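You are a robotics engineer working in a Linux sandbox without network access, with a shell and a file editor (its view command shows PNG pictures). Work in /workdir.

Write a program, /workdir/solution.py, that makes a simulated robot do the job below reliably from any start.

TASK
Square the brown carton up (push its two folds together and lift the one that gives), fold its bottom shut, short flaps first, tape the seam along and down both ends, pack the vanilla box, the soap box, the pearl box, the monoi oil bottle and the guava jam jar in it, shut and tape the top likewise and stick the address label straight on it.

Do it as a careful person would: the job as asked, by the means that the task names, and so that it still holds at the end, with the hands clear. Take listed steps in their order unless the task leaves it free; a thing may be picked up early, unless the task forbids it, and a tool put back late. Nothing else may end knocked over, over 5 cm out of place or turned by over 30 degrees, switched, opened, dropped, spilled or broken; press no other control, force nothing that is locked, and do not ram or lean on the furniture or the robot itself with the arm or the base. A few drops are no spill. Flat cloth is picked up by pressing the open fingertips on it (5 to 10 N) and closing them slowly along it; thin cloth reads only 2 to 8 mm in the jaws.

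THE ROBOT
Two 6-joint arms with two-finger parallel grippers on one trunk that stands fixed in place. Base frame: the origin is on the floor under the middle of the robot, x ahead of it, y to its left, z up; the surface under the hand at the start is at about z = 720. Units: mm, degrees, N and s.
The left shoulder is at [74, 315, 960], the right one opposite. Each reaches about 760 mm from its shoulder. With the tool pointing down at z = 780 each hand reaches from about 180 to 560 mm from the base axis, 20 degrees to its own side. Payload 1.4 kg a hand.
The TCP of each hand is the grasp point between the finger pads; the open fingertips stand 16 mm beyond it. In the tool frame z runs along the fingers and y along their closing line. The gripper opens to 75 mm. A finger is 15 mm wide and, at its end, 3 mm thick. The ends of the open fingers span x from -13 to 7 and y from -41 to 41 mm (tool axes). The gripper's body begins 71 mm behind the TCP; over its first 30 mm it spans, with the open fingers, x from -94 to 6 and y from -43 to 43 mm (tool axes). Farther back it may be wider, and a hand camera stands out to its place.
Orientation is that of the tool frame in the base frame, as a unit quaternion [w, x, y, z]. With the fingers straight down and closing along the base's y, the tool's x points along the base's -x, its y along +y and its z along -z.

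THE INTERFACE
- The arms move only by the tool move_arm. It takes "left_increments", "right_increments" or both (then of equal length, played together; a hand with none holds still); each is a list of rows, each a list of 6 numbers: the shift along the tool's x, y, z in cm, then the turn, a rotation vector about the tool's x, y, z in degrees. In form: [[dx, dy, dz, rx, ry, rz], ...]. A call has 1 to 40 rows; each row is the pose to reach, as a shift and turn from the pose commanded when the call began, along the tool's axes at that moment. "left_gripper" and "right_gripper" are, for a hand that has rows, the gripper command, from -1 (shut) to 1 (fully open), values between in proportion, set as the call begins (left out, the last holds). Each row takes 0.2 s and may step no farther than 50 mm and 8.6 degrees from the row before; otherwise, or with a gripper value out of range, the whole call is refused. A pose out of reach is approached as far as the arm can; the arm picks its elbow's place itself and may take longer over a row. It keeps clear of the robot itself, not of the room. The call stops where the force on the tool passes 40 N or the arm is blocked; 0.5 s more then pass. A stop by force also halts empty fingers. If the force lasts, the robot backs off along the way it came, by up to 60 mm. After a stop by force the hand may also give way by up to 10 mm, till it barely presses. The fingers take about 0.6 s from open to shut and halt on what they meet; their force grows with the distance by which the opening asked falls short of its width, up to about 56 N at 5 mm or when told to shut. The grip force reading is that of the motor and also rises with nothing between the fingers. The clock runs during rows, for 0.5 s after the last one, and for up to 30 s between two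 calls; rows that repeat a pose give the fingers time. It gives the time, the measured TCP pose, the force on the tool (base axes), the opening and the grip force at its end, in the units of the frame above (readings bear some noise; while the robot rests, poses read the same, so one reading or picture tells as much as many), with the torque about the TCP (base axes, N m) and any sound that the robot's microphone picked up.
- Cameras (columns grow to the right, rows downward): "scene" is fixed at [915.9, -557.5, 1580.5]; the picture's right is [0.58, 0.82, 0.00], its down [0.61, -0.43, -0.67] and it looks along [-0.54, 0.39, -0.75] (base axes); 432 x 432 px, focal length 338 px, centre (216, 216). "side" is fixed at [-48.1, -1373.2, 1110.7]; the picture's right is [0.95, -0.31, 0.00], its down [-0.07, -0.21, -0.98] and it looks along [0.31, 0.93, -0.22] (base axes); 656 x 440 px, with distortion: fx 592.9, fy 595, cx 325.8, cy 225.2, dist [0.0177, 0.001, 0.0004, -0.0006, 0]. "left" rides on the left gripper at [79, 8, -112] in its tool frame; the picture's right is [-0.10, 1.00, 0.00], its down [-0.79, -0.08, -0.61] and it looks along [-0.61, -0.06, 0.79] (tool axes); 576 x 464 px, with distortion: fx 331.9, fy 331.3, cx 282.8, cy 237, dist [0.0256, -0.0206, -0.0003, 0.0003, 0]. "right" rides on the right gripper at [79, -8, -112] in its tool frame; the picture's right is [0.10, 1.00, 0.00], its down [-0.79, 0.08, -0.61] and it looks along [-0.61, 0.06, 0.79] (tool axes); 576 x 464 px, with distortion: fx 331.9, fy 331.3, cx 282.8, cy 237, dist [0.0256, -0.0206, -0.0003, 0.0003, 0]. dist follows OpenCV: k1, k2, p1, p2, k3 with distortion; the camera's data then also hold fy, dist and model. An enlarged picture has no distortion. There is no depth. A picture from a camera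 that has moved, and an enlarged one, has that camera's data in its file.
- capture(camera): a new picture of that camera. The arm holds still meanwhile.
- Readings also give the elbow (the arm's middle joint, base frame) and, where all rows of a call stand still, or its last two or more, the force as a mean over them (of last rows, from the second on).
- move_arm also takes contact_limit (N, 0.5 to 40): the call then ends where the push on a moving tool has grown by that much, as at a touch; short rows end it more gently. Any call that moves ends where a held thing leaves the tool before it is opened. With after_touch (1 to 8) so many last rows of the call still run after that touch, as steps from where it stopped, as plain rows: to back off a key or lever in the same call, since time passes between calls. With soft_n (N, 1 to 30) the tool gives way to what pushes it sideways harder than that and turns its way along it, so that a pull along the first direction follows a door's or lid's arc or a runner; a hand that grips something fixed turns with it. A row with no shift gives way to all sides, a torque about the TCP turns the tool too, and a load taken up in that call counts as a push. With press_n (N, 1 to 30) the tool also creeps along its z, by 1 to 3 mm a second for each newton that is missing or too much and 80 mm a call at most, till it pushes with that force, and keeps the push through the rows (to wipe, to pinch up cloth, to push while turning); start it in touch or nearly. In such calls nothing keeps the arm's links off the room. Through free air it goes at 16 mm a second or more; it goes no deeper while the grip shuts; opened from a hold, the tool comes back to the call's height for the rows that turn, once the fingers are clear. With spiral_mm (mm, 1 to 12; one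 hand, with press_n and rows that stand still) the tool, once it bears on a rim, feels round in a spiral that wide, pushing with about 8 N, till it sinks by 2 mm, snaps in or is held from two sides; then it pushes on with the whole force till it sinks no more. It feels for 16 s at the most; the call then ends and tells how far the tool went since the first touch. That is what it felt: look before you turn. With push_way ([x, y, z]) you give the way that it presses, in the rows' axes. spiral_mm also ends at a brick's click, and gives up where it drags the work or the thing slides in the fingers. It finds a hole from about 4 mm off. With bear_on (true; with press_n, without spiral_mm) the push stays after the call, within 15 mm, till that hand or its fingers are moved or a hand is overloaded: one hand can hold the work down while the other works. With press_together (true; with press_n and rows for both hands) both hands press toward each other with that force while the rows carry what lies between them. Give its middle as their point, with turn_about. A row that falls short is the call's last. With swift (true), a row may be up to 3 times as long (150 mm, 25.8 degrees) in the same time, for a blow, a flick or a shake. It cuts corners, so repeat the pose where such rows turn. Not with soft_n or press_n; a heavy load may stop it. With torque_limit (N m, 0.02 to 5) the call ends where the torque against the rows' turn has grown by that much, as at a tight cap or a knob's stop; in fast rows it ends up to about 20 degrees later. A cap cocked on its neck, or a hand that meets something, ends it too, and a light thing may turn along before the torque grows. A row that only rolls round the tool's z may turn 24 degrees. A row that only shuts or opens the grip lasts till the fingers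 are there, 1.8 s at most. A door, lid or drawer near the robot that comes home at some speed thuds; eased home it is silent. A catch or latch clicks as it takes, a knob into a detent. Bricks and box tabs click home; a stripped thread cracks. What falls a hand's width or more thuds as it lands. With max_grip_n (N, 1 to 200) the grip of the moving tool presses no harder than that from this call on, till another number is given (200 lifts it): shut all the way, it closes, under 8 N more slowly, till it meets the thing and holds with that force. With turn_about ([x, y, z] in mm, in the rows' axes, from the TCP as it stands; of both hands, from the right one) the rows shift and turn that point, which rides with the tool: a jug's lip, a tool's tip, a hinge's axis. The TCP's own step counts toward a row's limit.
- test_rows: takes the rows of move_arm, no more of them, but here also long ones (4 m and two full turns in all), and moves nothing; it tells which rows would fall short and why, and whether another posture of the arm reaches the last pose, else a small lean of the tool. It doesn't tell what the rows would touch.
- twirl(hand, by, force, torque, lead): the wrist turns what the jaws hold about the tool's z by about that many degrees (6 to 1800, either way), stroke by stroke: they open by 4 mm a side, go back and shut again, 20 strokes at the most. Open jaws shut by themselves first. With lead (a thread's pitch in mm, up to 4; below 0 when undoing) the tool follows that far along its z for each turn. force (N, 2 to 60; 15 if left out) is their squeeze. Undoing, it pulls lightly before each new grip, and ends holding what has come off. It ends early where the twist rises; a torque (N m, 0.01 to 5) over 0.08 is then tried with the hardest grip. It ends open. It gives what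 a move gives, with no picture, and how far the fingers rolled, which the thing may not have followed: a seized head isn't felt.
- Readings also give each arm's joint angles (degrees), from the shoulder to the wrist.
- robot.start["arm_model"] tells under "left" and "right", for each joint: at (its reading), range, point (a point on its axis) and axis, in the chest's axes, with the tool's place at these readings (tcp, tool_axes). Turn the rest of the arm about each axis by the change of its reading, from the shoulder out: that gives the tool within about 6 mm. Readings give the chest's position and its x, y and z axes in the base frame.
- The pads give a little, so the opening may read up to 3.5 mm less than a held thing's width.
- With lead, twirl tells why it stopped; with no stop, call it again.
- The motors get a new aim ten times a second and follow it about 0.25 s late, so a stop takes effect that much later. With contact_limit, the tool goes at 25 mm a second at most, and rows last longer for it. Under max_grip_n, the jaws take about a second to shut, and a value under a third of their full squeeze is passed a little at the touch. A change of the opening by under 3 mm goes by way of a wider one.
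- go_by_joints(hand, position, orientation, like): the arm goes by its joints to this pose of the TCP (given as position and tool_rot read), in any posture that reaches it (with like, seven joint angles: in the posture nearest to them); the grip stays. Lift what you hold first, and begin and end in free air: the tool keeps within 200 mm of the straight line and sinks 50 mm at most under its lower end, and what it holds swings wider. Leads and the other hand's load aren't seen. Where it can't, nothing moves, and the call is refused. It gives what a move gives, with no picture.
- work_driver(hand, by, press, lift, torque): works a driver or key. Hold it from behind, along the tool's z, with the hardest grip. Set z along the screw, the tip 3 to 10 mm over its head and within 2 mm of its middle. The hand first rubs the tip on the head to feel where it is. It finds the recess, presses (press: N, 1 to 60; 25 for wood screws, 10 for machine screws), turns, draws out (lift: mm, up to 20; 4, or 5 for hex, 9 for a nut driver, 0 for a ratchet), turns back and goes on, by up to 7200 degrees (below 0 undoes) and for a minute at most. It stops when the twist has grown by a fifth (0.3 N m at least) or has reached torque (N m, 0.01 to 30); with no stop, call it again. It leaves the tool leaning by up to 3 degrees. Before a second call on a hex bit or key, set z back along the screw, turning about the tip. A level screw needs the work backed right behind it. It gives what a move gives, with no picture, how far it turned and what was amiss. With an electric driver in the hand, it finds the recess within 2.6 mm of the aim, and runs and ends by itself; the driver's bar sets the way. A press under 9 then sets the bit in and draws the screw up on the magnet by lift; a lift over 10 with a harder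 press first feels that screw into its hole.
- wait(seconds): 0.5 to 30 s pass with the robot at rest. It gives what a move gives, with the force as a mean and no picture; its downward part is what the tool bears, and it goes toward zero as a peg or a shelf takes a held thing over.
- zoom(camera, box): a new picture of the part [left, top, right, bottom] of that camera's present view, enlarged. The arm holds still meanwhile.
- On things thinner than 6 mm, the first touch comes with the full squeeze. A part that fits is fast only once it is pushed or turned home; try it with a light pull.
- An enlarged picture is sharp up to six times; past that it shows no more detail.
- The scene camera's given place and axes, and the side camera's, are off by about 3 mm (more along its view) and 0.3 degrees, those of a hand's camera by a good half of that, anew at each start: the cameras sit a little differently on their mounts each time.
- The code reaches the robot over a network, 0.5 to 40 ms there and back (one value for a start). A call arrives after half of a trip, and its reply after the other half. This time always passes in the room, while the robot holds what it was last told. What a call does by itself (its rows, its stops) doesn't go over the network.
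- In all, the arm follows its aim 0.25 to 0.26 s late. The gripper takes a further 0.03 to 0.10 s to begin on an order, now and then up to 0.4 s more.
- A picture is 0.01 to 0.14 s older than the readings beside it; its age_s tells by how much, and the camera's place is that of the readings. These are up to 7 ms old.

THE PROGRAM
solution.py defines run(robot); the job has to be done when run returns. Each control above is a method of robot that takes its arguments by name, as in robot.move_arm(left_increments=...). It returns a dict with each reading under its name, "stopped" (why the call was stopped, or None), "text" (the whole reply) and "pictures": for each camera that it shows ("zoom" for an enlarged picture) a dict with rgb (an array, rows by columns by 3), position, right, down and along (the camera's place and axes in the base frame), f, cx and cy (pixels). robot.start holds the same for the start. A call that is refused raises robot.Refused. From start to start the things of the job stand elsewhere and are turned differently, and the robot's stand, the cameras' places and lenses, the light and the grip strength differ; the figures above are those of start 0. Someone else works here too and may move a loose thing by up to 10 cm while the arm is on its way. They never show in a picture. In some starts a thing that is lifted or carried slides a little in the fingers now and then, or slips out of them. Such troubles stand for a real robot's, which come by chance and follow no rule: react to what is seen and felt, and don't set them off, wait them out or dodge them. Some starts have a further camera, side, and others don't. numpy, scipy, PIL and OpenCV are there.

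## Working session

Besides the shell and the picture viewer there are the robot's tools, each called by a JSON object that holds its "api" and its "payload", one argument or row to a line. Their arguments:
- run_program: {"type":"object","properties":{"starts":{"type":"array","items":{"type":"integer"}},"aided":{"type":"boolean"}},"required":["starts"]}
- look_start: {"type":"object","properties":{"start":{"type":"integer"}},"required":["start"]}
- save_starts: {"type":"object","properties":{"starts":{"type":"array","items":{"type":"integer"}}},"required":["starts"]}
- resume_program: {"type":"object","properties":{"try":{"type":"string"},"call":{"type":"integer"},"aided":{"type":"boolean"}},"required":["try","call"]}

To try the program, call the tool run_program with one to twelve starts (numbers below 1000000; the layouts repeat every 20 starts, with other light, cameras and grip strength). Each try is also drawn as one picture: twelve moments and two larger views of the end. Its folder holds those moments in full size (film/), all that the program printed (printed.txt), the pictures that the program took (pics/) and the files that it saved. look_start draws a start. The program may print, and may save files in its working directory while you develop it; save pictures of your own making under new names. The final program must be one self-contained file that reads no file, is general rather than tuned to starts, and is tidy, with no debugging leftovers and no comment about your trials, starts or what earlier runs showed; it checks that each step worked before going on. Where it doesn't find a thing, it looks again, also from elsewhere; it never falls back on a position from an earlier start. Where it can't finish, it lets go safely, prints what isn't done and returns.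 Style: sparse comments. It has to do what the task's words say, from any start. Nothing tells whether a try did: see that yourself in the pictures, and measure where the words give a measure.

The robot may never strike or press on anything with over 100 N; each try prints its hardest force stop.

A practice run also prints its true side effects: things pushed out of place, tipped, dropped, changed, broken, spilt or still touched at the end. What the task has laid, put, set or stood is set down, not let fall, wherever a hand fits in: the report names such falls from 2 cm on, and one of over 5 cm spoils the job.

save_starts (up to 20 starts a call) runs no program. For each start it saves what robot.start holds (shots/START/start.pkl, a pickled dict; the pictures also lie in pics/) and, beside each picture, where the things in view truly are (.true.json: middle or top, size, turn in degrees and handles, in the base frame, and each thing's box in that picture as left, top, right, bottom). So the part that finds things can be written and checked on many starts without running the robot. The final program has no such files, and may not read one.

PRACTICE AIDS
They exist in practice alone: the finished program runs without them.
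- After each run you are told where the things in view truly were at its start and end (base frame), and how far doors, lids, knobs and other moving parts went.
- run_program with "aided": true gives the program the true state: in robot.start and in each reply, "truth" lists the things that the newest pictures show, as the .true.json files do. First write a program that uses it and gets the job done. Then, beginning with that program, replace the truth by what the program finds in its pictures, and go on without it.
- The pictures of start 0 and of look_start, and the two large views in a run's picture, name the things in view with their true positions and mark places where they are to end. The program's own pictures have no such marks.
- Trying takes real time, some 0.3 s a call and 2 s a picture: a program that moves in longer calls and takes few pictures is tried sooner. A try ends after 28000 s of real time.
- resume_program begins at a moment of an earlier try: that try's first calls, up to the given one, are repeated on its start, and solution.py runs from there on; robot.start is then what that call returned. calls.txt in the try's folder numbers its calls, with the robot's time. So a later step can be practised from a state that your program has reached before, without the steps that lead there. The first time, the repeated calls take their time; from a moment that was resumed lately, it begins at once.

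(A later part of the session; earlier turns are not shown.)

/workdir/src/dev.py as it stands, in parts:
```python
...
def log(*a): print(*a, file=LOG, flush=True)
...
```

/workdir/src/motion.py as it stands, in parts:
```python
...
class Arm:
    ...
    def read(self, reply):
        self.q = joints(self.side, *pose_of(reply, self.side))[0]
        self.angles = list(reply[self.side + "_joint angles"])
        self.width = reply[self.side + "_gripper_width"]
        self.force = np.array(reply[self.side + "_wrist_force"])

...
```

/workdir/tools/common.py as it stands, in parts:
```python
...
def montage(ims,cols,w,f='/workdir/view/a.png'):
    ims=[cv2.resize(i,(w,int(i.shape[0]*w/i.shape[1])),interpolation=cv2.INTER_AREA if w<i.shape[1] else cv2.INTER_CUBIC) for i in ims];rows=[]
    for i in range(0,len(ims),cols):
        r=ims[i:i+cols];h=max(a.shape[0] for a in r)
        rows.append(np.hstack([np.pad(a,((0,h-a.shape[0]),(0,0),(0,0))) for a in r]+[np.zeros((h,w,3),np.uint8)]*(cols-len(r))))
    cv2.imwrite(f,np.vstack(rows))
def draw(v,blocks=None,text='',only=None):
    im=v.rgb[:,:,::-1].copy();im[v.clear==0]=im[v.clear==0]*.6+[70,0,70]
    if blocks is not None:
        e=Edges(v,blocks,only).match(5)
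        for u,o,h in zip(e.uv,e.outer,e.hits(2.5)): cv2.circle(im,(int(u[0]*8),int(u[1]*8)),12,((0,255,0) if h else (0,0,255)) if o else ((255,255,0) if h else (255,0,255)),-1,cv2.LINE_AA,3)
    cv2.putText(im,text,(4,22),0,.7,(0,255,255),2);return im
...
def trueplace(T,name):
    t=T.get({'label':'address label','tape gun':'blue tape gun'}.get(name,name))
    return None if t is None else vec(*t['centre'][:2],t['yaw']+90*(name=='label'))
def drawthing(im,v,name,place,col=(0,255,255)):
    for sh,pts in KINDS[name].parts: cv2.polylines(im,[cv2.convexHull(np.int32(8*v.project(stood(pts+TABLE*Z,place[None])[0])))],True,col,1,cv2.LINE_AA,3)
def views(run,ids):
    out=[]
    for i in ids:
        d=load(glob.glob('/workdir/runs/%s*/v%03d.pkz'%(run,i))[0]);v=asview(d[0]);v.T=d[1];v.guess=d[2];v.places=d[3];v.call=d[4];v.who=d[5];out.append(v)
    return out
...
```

View /workdir/view/a.png

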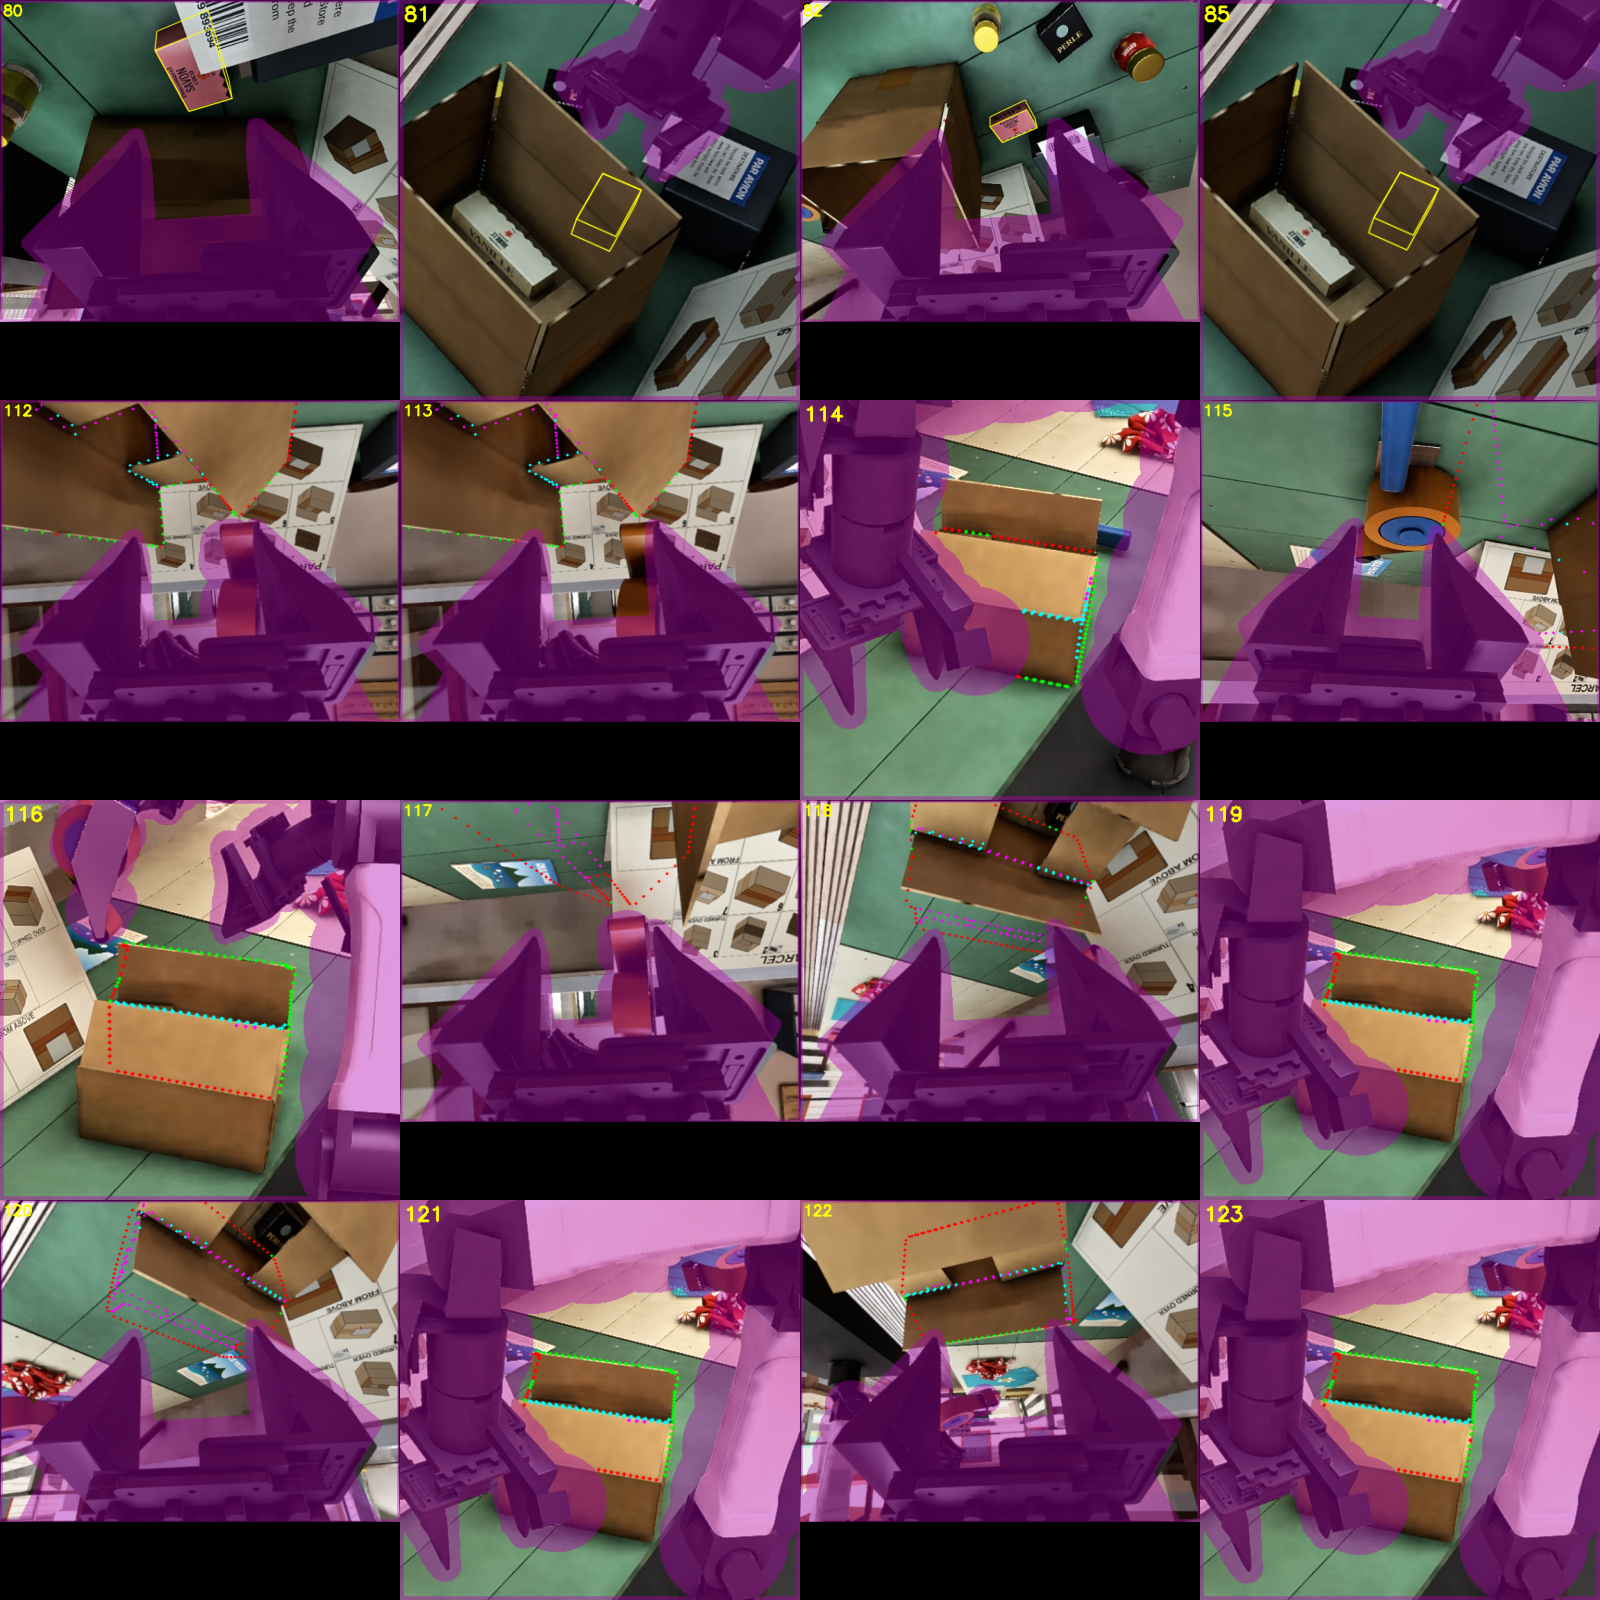

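```bash
cd /workdir; cat src/fold.py | sed -n '/^def flap_of/,/^def [a-eg-z]/p' | head -50; sed -n '/def plan_flaps/,/def fold_short/p' src/fold.py; for d in runs/077_*; do echo $d; awk '/^== [0-9]+ seal/{n=0} /come_to_flaps l/{last=$0} /fold_long/{ if(n<3){ if(n==0) print "   " substr(last,index(last," l e"),50); print "      " substr($0,index($0," l e"),105)}; n++}' $d/log.txt | tail -4; done; grep -n "brow=" runs/077_start35/log.txt | sed -n '/m4[4-7]/p' | cut -c1-140
```

```text
def flap_of(carton, side, short):
    return max((1, 3) if short else (0, 2), key=lambda k: SIGN[side] * carton.outward(k)[1])


def flap_pose(carton, side, short, option, angle, reach=None, gap=0.0):
    """The shut fingertips on the outer face of the flap on this hand's side; a reach below 0 is on its wall."""
    s, k, (lean, turn, along) = SIGN[side], flap_of(carton, side, short), option
    ahead = heading(carton.outward(k)) - 90 * s
    if short:
        R = leaning(ahead, lean) @ down(ahead - s * (90 - turn), np.interp(angle, (0, 100, 150), (46, 46, 12)))
    else:
        R = rz(ahead) @ rx(-s * (28 + turn)) @ down(0, 25 + lean)
    reach = (66 if short else np.interp(angle, (45, 90), (74, 62))) if reach is None else reach
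    point, normal = carton.on_flap(k, angle, reach, -s * along)
    return touching(point + (CARD / 2 + gap) * normal, R, normal)


def pinch_pose(carton, k, way, pitch, along, up=0.0):
    def plan_flaps(self, carton, short):
        """For each hand how it is best held to fold its flap, and the room that leaves."""
        ranges = ((0, 10, 20), (0, 20), (0, -20, 20)) if short else ((0, 12, -12), (0, 10), (0, -30))
        plans = {side: self.choose(lambda *option: self.flap_room(carton, side, short, option), *ranges,
                                   cost=lambda lean, turn, along: 0.1 * (abs(lean) + turn + abs(along))) for side in SIGN}
        return {side: plan[0] for side, plan in plans.items()}, min(plan[1] for plan in plans.values())

    def short_room(self, carton):
        yield 40 - 2 * abs(wrap(carton.yaw - 90, 180))
        yield self.plan_flaps(carton.moved(flaps=carton.flaps * [[0], [1]]), True)[1]

    def come_to_flaps(self, short, reaches):
        """Brings the hands to their flaps, so far from the creases; gives the way each is held."""
        def poses(options, gap, up=0):
            angles = {side: self.carton.flaps[0, flap_of(self.carton, side, short)] for side in SIGN}
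            return {side: shifted(flap_pose(self.carton, side, short, options[side], angles[side], reach, gap), up * Z)
                    for side, reach in reaches.items()}

        def plan():
            options = self.plan_flaps(self.carton, short)[0]
            return poses(options, 45, 25), options

        options = self.approach(plan)
        self.move(**poses(options, 14), speed=80)
        self.settle("left", "right")
        self.move(**poses(options, 0), speed=40)
        return options

    def fold_short(self):
runs/077_start35
    l e1,1,2 F-1,1,0 r e0,-4,-3 F4,-1,-1  
       l e10,-24,21 F-1,1,1 r e-11,16,2 F3,-2,0  brow=411,-117,778,-165,90 ftf=1 guav=399,-30,758,100,5 mono=39
       l e6,-29,17 F1,-2,-1 r e-12,16,2 F2,-3,0  
       l e5,-23,12 F-1,1,-1 r e-12,16,2 F1,-2,-1  
runs/077_start61
    l e-1,1,4 F-2,2,-1 r e1,-1,1 F2,0,1  
       l e-2,-9,8 F-2,7,-1 r e-2,6,2 F1,-5,-1  brow=400,-14,866,-175,91 bbf=5 fbf=14
       l e-2,-8,9 F-2,5,2 r e-2,6,2 F2,-5,1  fbf=17
       l e-2,-4,6 F-4,6,1 r e-2,6,2 F2,-4,0  brow=401,-16,861,-175,90 btf=2 fbf=26
runs/077_start62
    l e1,0,-1 F-2,2,-1 r e0,-1,-2 F2,0,0  
       l e1,-5,1 F-3,5,0 r e-4,6,-1 F3,-5,-1  btf=13 ftf=2
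       l e1,-6,2 F-3,7,2 r e-3,6,-1 F2,-4,0  btf=17
       l e0,-4,2 F-2,7,3 r e-3,6,-1 F2,-4,-2  btf=27
runs/077_start63
    l e1,3,-4 F-2,1,0 r e5,-1,4 F-2,0,0  
       l e-1,-8,0 F-2,6,0 r e4,4,6 F0,-4,0  btf=13 ftf=2
       l e-1,-5,1 F-3,7,0 r e4,4,6 F-1,-5,0  btf=16
       l e0,2,-5 F-2,8,2 r e4,4,6 F-2,-5,0  btf=24
runs/077_start67
    l e1,-1,0 F-3,2,0 r e1,-1,1 F2,-1,0  
       l e4,-11,9 F-2,8,2 r e-1,8,2 F1,-5,-1  btf=18 ftf=2
       l e3,-11,9 F-1,6,1 r e-1,8,2 F2,-5,-1  btf=21
       l e3,-10,6 F-1,7,2 r e-1,8,2 F3,-4,-1  btf=31
runs/077_start70
    l e1,0,1 F-1,2,0 r e1,0,1 F3,-1,0  
       l e1,-10,5 F-5,7,0 r e-2,7,2 F3,-6,-1  btf=15 ftf=3 guav=438,-91,758,-57,5 mono=429,-133,762,-50,0
       l e0,-8,4 F-2,6,2 r e-2,7,2 F2,-5,-1  btf=18
       l e1,-8,3 F-4,7,2 r e-2,7,2 F3,-5,0  btf=28
runs/077_start71
    l e0,0,-1 F0,2,0 r e1,-1,-3 F2,0,-1  
       l e-1,-7,4 F-2,6,0 r e-2,3,-2 F3,-5,-2  btf=13 ftf=3
       l e-1,-7,4 F-2,6,1 r e-1,3,-2 F2,-5,0  btf=20
       l e-2,-6,4 F-2,6,1 r e-1,3,-2 F3,-5,0  btf=29
runs/077_start73
    l e0,0,1 F-3,3,-2 r e0,1,-4 F2,-1,0  
       l e1,-7,6 F-2,6,0 r e-3,8,-2 F3,-4,-2  btf=12 ftf=2
       l e0,-8,6 F-4,7,0 r e-3,8,-2 F2,-5,0  btf=16
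       l e2,0,0 F-3,6,2 r e-3,8,-2 F2,-5,0  btf=23
454:m447 t825 bring/drag l e-2,0,-2 F-2,4,-2  brow=347,-100,777,145,90 guav=406,-35,758,50,5 mono=367,-61,763,102,0 pear=435,-96,745,-35,0 s
467:m461 t842 bring/drag l e2,-3,2 F-2,3,-3  brow=424,-136,777,-161,90 btf=-2 guav=406,-51,758,104,5 mono=404,-97,762,156,0 pear=473,-62,745
481:m475 t857 crease_long/fold_long l e10,-24,21 F-1,1,1 r e-11,16,2 F3,-2,0  brow=411,-117,778,-165,90 ftf=1 guav=399,-30,758,100,5 mono=39
```

```bash
cd /workdir; sed -n '730,775p' runs/077_start63/log.txt | cut -c1-170; echo; sed -n '528,566p' runs/077_start67/log.txt | cut -c1-170; echo; grep -n -B6 -A6 "passed its limit" runs/077_start71/log.txt | grep -v "head pan" | cut -c1-170; grep -n "  ! " runs/077_start71/log.txt | grep -v "head pan, tilt: [^']*'\]$" | cut -c1-150
```

```text
  SAW v125 95 upright [ 479.8 -103.7   -1.3] w88 90,90,90,90 90,90,90,90 off 3 
m703 t1217 arrive/travel r e-2,0,0 F2,-1,0  
== ck12 call 705 t1217 cpu 18 06:57:24
== 12 to_label
  choose to_label/plan_label ['0', '90'] 13
== ck13 call 705 t1217 cpu 0 06:57:24
== 13 label
  choose take_label/plan_label ['0', '90'] 13
m706 t1222 arrive/travel l e-1,1,0 F0,0,1  
  find label [702.8 335.5 -15.9] 0.58 v[128]
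m708 t1224 label/take_label l e-2,2,1 F-3,0,2  
m709 t1225 take_label/settle l e1,0,-1 F-1,0,-1  
m710 t1226 take_label/settle l e-1,-2,-3 F-1,0,1  
m711 t1227 label/take_label l e-7,2,6 F-27,0,14  
  ! 1228.2 ['stopped in row 1 (left hand): the force on the tool passed its limit at 44 N (the readings are from after the stop); the commanded pose is now the measured o
m712 t1228 take_label/settle l e0,0,0 F-4,-1,3  
  grip left 0.0
m714 t1234 label/take_label l e0,-3,-9 F2,1,-1  
m715 t1236 home/travel r e-1,2,0 F0,1,0  cart=846,-13,853,-94,0 coco=940,370,748,180,0
m716 t1240 arrive/travel l e3,-2,1 F-2,3,0 w0  
  SAW v130 78 upright [ 480.1 -104.1   -1.8] w89 90,90,90,90 90,90,90,90 off 1 
m719 t1241 label/lay_label l e2,-1,-2 F0,0,2 w0  
m720 t1242 lay_label/settle l e-1,2,-10 F1,-2,0 w0  
m721 t1243 lay_label/settle l e1,0,1 F0,1,0 w0  
m722 t1246 label/lay_label l e2,-3,10 F-2,2,0 w0  
  choose lay_label/plan_dab ['90', '36', '60'] 14
m723 t1249 lay_label/travel r e1,0,3 F-6,-1,0  
m724 t1251 label/lay_label r e0,-1,2 F-1,0,1  
m725 t1252 lay_label/settle r e1,0,1 F-5,-1,0  
m726 t1252 lay_label/settle r e-2,-1,-8 F4,0,0  
m727 t1254 label/lay_label r e-2,-8,-4 F1,-2,14  
m729 t1259 label/lay_label l e3,-2,1 F1,-2,-1  
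m730 t1260 label/lay_label l e1,-3,4 F0,-3,-1  
m731 t1263 home/travel l e1,-2,-2 F0,-1,-1  
m732 t1265 label/lay_label r e0,-3,-9 F-7,-2,0  
m733 t1268 home/travel r e0,0,-3 F-1,-1,0  
m735 t1274 arrive/travel l e10,-7,-1 F-1,2,0  
m737 t1279 home/travel l e1,-2,-3 F3,2,2  
  find label [481.3 -67.1  -1.8] 0.00 v[131, 132]
  choose take_label/plan_label ['0', '90'] 14
m738 t1284 arrive/travel l e-1,-2,-2 F0,0,2  
  find label [703.6 335.  -16.3] 0.57 v[133]
m740 t1286 label/take_label l e1,1,0 F-2,0,3  
m741 t1287 label/take_label l e3,1,2 F-2,-1,2  
m742 t1288 take_label/settle l e-1,-2,-2 F1,1,0  
m743 t1289 take_label/settle l e-1,0,-3 F-1,1,-1  

  SAW v109 91 upright [ 437.3 -125.5    4.4] w89 -1,83,-5,86 90,90,90,90 off 1 
m521 t924 crease_long/come_to_flaps l e0,-2,3 F-3,2,0 r e1,-3,-1 F1,-1,1  
m522 t925 come_to_flaps/settle l e1,-1,0 F1,0,0 r e-4,0,-3 F1,0,-1  
m523 t926 come_to_flaps/settle r e3,1,2 F0,0,-2  
m524 t927 crease_long/come_to_flaps l e1,-1,0 F-3,2,0 r e1,-1,1 F2,-1,0  
m525 t928 crease_long/fold_long l e4,-11,9 F-2,8,2 r e-1,8,2 F1,-5,-1  btf=18 ftf=2
m526 t929 crease_long/fold_long l e3,-11,9 F-1,6,1 r e-1,8,2 F2,-5,-1  btf=21
m527 t930 crease_long/fold_long l e3,-10,6 F-1,7,2 r e-1,8,2 F3,-4,-1  btf=31
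m528 t931 crease_long/fold_long l e2,-9,5 F-2,5,3 r e-1,8,2 F1,-3,-1  btf=42
m529 t932 crease_long/fold_long l e2,-9,8 F0,4,4 r e-1,7,2 F1,-4,-1  btf=52
m530 t933 crease_long/fold_long l e2,-10,6 F0,3,5 r e-1,7,2 F2,-1,-1  btf=68 ltf=88
m531 t934 crease_long/fold_long l e3,-10,6 F1,-2,5 r e-1,6,1 F1,0,0  btf=83 rtf=90
  ! 936.6 ['stopped in row 4 (left hand): the arm was blocked (hand on something outside); the commanded pose is now the measured one']
m532 t936 seal/crease_long l e0,0,0 F0,1,2 r e0,0,0 F0,0,0  btf=86 ltf=89
m533 t938 crease_long/fold_long l e-6,5,-9 F-1,-1,12 L85 r e-3,7,3 F0,-4,2  brow=441,-202,777,-178,90 btf=90 ftf=13 guav=446,-115,756,-173,0 mono=432,-156,763,33,0 pear=5
m534 t939 crease_long/fold_long l e-6,5,-9 F0,0,13 L85 r e-2,5,2 F-1,-5,3  ftf=21
m535 t940 crease_long/fold_long l e-6,5,-10 F0,1,13 L85 r e-3,5,1 F1,-5,4  ftf=32
m536 t940 crease_long/fold_long l e-6,5,-10 F-1,2,13 L85 r e-2,6,0 F1,-4,5  ftf=45
m537 t942 crease_long/fold_long l e-6,5,-10 F0,0,14 L85 r e-2,6,1 F2,-2,5  ftf=57
m538 t943 crease_long/fold_long l e-5,6,-10 F0,-1,13 L85 r e-1,6,0 F1,-1,5  ftf=72
  ! 944.9 ['stopped in row 3 (left hand): the arm was blocked (hand on something outside); the commanded pose is now the measured one']
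m539 t944 crease_long/fold_long l e0,0,0 F0,0,1 r e0,0,0 F-1,-1,2  btf=86 ftf=87
m540 t947 seal/crease_long l e-4,5,-6 F3,-3,1 r e-3,-2,-1 F-2,1,0  btf=53 ftf=45
  SAW v112 58/58/87 upright [ 434.5 -120.1    3.2] w89 45,89,53,86 90,90,90,90 off 3 
  choose take_gun/plan_slant ['28'] 6
m544 t954 arrive/travel r e-4,-5,1 F1,1,0  
  find tape gun [ 542.  -375.2    4.5] 0.49 v[113]
m546 t956 take_gun/pick r e-2,-6,1 F-4,1,1  
m547 t957 pick/settle r e1,0,2 F-2,0,1  
m548 t957 pick/settle r e-1,-1,-1 F-4,0,0  
m549 t958 take_gun/pick r e-3,0,-2 F2,0,0  
m550 t959 pick/settle r e1,0,-2 F-4,1,2  
m551 t960 pick/settle r e-6,3,-5 F0,-1,-1  
  grip right 22.1
m553 t963 take_gun/pick r e12,1,13 F1,0,-2 w22  blue=545,-371,752,1,4
  ! 964.5 ['stopped in row 3 (right hand): the held thing left the tool; the commanded pose is now the measured one']
m555 t968 home/travel l e1,1,-3 F0,-1,-2  blue=543,-372,749,0,0
m557 t970 find_fallen_gun/find_dropped r e-1,9,-12 F-1,1,-2  
m558 t972 arrive/travel r e-1,0,-10 F-1,-1,-1  

1097-m604 t1044 take_label/settle l e-2,0,-3 F1,-1,-4  
1099-m605 t1045 take_label/settle l e2,0,0 F0,0,-1  
1101-m606 t1046 label/take_label l e-8,-5,8 F-27,-6,17  
1103-m607 t1047 take_label/settle l e0,0,0 F-1,0,2  
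1105-  grip left 0.0
1107-m609 t1053 label/take_label l e1,4,-3 F1,0,-1  
293:  ! 335.4 ['head pan, tilt: [-0.3, 60.9]', 'stopped in row 3 (right hand): the held thing left the tool; the commanded pose is now the measured on
353:  ! 385.5 ['head pan, tilt: [-0.3, 60.9]', 'heard: rip']
355:  ! 387.1 ['head pan, tilt: [-0.3, 60.9]', 'heard: rip']
361:  ! 391.8 ['head pan, tilt: [-0.3, 60.9]', 'heard: rip']
363:  ! 393.0 ['head pan, tilt: [-0.3, 60.9]', 'heard: rip']
369:  ! 402.6 ['head pan, tilt: [-0.3, 60.9]', 'heard: rip, rip, rip']
376:  ! 410.6 ['head pan, tilt: [-0.3, 60.9]', 'heard: rip']
378:  ! 411.8 ['head pan, tilt: [-0.3, 60.9]', 'heard: rip']
386:  ! 417.9 ['head pan, tilt: [-0.3, 60.9]', 'heard: rip']
388:  ! 419.7 ['head pan, tilt: [-0.3, 60.9]', 'heard: rip']
390:  ! 422.1 ['head pan, tilt: [-0.3, 60.9]', 'heard: snap']
1022:  ! 974.7 ['head pan, tilt: [-0.3, 60.9]', 'heard: rip']
1024:  ! 976.3 ['head pan, tilt: [-0.3, 60.9]', 'heard: rip']
1030:  ! 980.9 ['head pan, tilt: [-0.3, 60.9]', 'heard: rip']
1032:  ! 982.0 ['head pan, tilt: [-0.3, 60.9]', 'heard: rip']
1038:  ! 992.0 ['head pan, tilt: [-0.3, 60.9]', 'heard: rip, rip, rip']
1045:  ! 1000.1 ['head pan, tilt: [-0.3, 60.9]', 'heard: rip']
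1055:  ! 1007.7 ['head pan, tilt: [-0.3, 60.9]', 'heard: rip']
1057:  ! 1009.5 ['head pan, tilt: [-0.3, 60.9]', 'heard: rip']
1059:  ! 1011.9 ['head pan, tilt: [-0.3, 60.9]', 'heard: snap']
1102:  ! 1047.5 ['head pan, tilt: [-0.3, 60.9]', 'stopped in row 1 (left hand): the force on the tool passed its limit at 49 N (the readings are from 
```

```bash
cd /workdir; for d in runs/06[48]_* runs/07[67]_*; do grep -q "== ck14" $d/log.txt && { echo "$d $(sed -n '/== 13 label/,$p' $d/log.txt | grep -E 'choose take_label|find label|label/take_label l' | cut -c1-100 | sed -E 's/^m[0-9]+ t[0-9]+ label.take_label l//; s/choose take_label.plan_label//; s/find label//; s/v\[.*//; s/(brow|cart|coco|addr|blue|vani|soap|pear|mono|guav|red|post)=.*//' | tr -s ' ' | tr '\n' '|') $(sed -n '/== 13 label/,$p' $d/log.txt | grep SAW | tail -1 | grep -o '\[.*\]') $(sed -n '/== 13 label/,$p' $d/log.txt | grep -o 'addr=[^ ]*' | tail -1) $(grep -o 'brow=[^ ]*' $d/log.txt| tail -1)"; }; done
```

```text
runs/064_start21  ['0', '90'] 8| [519.9 246.7 -0.1] 0.49 | e1,0,0 F-2,0,2 | e0,-1,1 F-1,0,1 | e0,1,-2 F1,0,-1 | [398.2 -4.7 15. ] 0.73 | [408.1 -48.6  14.1] addr=396,-7,836,-74,0 brow=428,-136,777,-166,90
runs/064_start29  ['0', '90'] 14| [549.5 440.2 -0.4] 0.48 | e0,1,3 F-2,0,2 | e1,3,1 F-2,-1,2 | e1,0,0 F0,0,-2 | [439.5 75.8 -13.9] 0.75 | [429.8  39.2 -13.8] addr=439,75,836,-104,0 brow=407,-45,777,166,90
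runs/068_start44  ['-12', '90'] 13| [663.8 248.6 -0. ] 0.60 | e1,0,5 F0,0,2 | e1,2,1 F-2,0,2 | e-1,1,-6 F0,0,-1 | [435.2 -48.6 9.1] 0.00 | ['-12', '90'] 13| [670.4 242.9 -9.2] 0.61 | e1,-1,3 F-3,0,2 | e0,0,1 F-1,0,1 | e-3,-2,-6 F-1,0,-2 | [438.4 -57.7 5.3] 0.71 | [440.7 -86.2   8.9] addr=439,-61,836,-85,0 brow=460,-172,777,-170,90
runs/076_start66  ['0', '90'] 12| [673.7 331.6 -4.6] 0.54 | e0,1,2 F-3,0,3 | e1,2,4 F-2,0,0 | e-3,0,-8 F1,-2,0 | [466.9 -38.8 2.7] 0.66 | [460.  -80.2   1.4] addr=466,-36,836,-88,0 brow=465,-165,778,-177,90
runs/076_start75  ['-12', '90'] 11| [589.7 424.8 7.9] 0.46 | e1,1,-1 F-1,0,2 | e0,1,1 F-2,0,2 | e-1,-1,-3 F1,0,-1 | [379.7 -13.2 11.4] 0.76 | [389.1 -42.2  15.2] addr=379,-15,836,-79,0 brow=418,-128,777,-164,90
runs/077_start62  ['0', '90'] 10| [538.7 421.9 -9.9] 0.47 | e0,1,0 F0,0,2 | e0,2,-1 F-1,0,0 | e-2,-2,1 F-1,-1,-1 | [420.5 -14. 13. ] 0.72 | [426.4 -50.3  12.5] addr=421,-14,835,-77,0 brow=452,-134,778,-166,90
runs/077_start63  ['0', '90'] 13| [702.8 335.5 -15.9] 0.58 | e-2,2,1 F-3,0,2 | e-7,2,6 F-27,0,14 | e0,-3,-9 F2,1,-1 | [481.3 -67.1 -1.8] 0.00 | ['0', '90'] 14| [703.6 335. -16.3] 0.57 | e1,1,0 F-2,0,3 | e3,1,2 F-2,-1,2 | e-2,-2,-10 F1,0,-2 | [489.1 -69.9 -1.8] 0.63 | [ 479.6 -104.    -1.9] addr=488,-69,837,-92,0 brow=478,-190,777,178,90
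runs/077_start67  ['-12', '90'] 9| [664.5 332.3 -17.5] 0.54 | e1,0,-1 F-1,0,1 | e2,1,3 F-2,-1,0 | e-2,-2,-9 F0,-1,-2 | [436.1 -92.9 -2.4] 0.76 | [ 433.7 -117.8    1.8] addr=436,-91,836,-93,0 brow=441,-202,777,-178,90
runs/077_start70  ['0', '90'] 7| [670.7 297.7 -0.5] 0.46 | e-1,0,0 F-2,0,2 | e0,1,1 F-3,0,1 | e-1,2,-7 F1,0,-1 | [419.6 -45.1 7.7] 0.75 | [424.  -84.2   7.5] addr=417,-47,836,-82,0 brow=437,-172,777,-172,90
runs/077_start71  ['-12', '90'] 10| [607.4 300.2 15.3] 0.48 | e1,-2,0 F-2,0,2 | e-8,-5,8 F-27,-6,17 | e1,4,-3 F1,0,-1 | [382.4 -21.6 13.5] 0.00 | ['-12', '90'] 11| [606.5 300.2 15.3] 0.51 | e3,2,0 F-1,1,2 | e3,-3,3 F-2,0,1 | e0,5,-1 F1,0,-2 | [385.2 -25. 9.7] 0.77 | [391.1 -57.5  13.4] addr=386,-26,836,-80,0 brow=415,-142,777,-166,90
runs/077_start73  ['0', '90'] 6| [608.1 440.3 -11. ] 0.46 | e1,2,2 F-2,-1,2 | e1,2,2 F-2,0,1 | e1,0,-3 F0,0,-2 | [401.4 -34.5 10.2] 0.80 | [409.4 -74.9   8.1] addr=401,-35,835,-80,1 brow=425,-159,778,-172,90
```

```bash
cd /workdir; sed -n '1085,1110p' runs/077_start71/log.txt | grep -v "head pan" | cut -c1-150; python3 - <<'E'
exec(open('tools/common.py').read())
for run,ids in (('077_start63',[128,133]),):
    for v in views(run,ids): print({k:v.T[k] for k in v.T if 'label' in k}); print(v.arms['left'][0][0],v.arms['left'][2])
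import re
L=open('runs/077_start71/log.txt').read();ids=[int(x) for x in re.findall(r'find label .*v\[(\d+)\]',L)][-2:]
V=views('077_start63',[128,133])+views('077_start71',ids)
ims=[]
for v in V:
    im=draw(v,None,str(v.id));drawthing(im,v,'label',trueplace(v.T,'label'),(0,0,255));ims.append(im)
montage(ims,2,700)
E
```

```text
== ck12 call 600 t1039 cpu 11 06:53:35
== 12 to_label
  choose to_label/plan_label ['-12', '90'] 10
== ck13 call 600 t1039 cpu 0 06:53:35
== 13 label
  choose take_label/plan_label ['-12', '90'] 10
m601 t1042 arrive/travel l e-1,0,-1 F1,0,1  
  find label [607.4 300.2  15.3] 0.48 v[116]
m603 t1043 label/take_label l e1,-2,0 F-2,0,2  
m604 t1044 take_label/settle l e-2,0,-3 F1,-1,-4  
m605 t1045 take_label/settle l e2,0,0 F0,0,-1  
m606 t1046 label/take_label l e-8,-5,8 F-27,-6,17  
m607 t1047 take_label/settle l e0,0,0 F-1,0,2  
  grip left 0.0
m609 t1053 label/take_label l e1,4,-3 F1,0,-1  
m610 t1055 home/travel r e-6,3,-2 F-1,1,-2  
{'address label': {'name': 'address label', 'centre': [700.0, 337.0, 795.0], 'size': [76.0, 114.0, 0.0], 'yaw': -106.0, 'tilt': 0, 'foot_top_z': [794.0, 796.0], 'n': 707}, 'label feeder': {'name': 'label feeder', 'centre': [725.0, 330.0, 757.0], 'size': [120.0, 118.0, 75.0], 'yaw': -106.0, 'tilt': 0, 'foot_top_z': [720.0, 795.0], 'n': 707}}
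[597.3 369.7 881.1] 22.1
{'address label': {'name': 'address label', 'centre': [700.0, 337.0, 795.0], 'size': [76.0, 114.0, 0.0], 'yaw': -106.0, 'tilt': 0, 'foot_top_z': [794.0, 796.0], 'n': 739}, 'label feeder': {'name': 'label feeder', 'centre': [725.0, 330.0, 757.0], 'size': [120.0, 118.0, 75.0], 'yaw': -106.0, 'tilt': 0, 'foot_top_z': [720.0, 795.0], 'n': 739}}
[600.  365.5 879.2] 21.4
```

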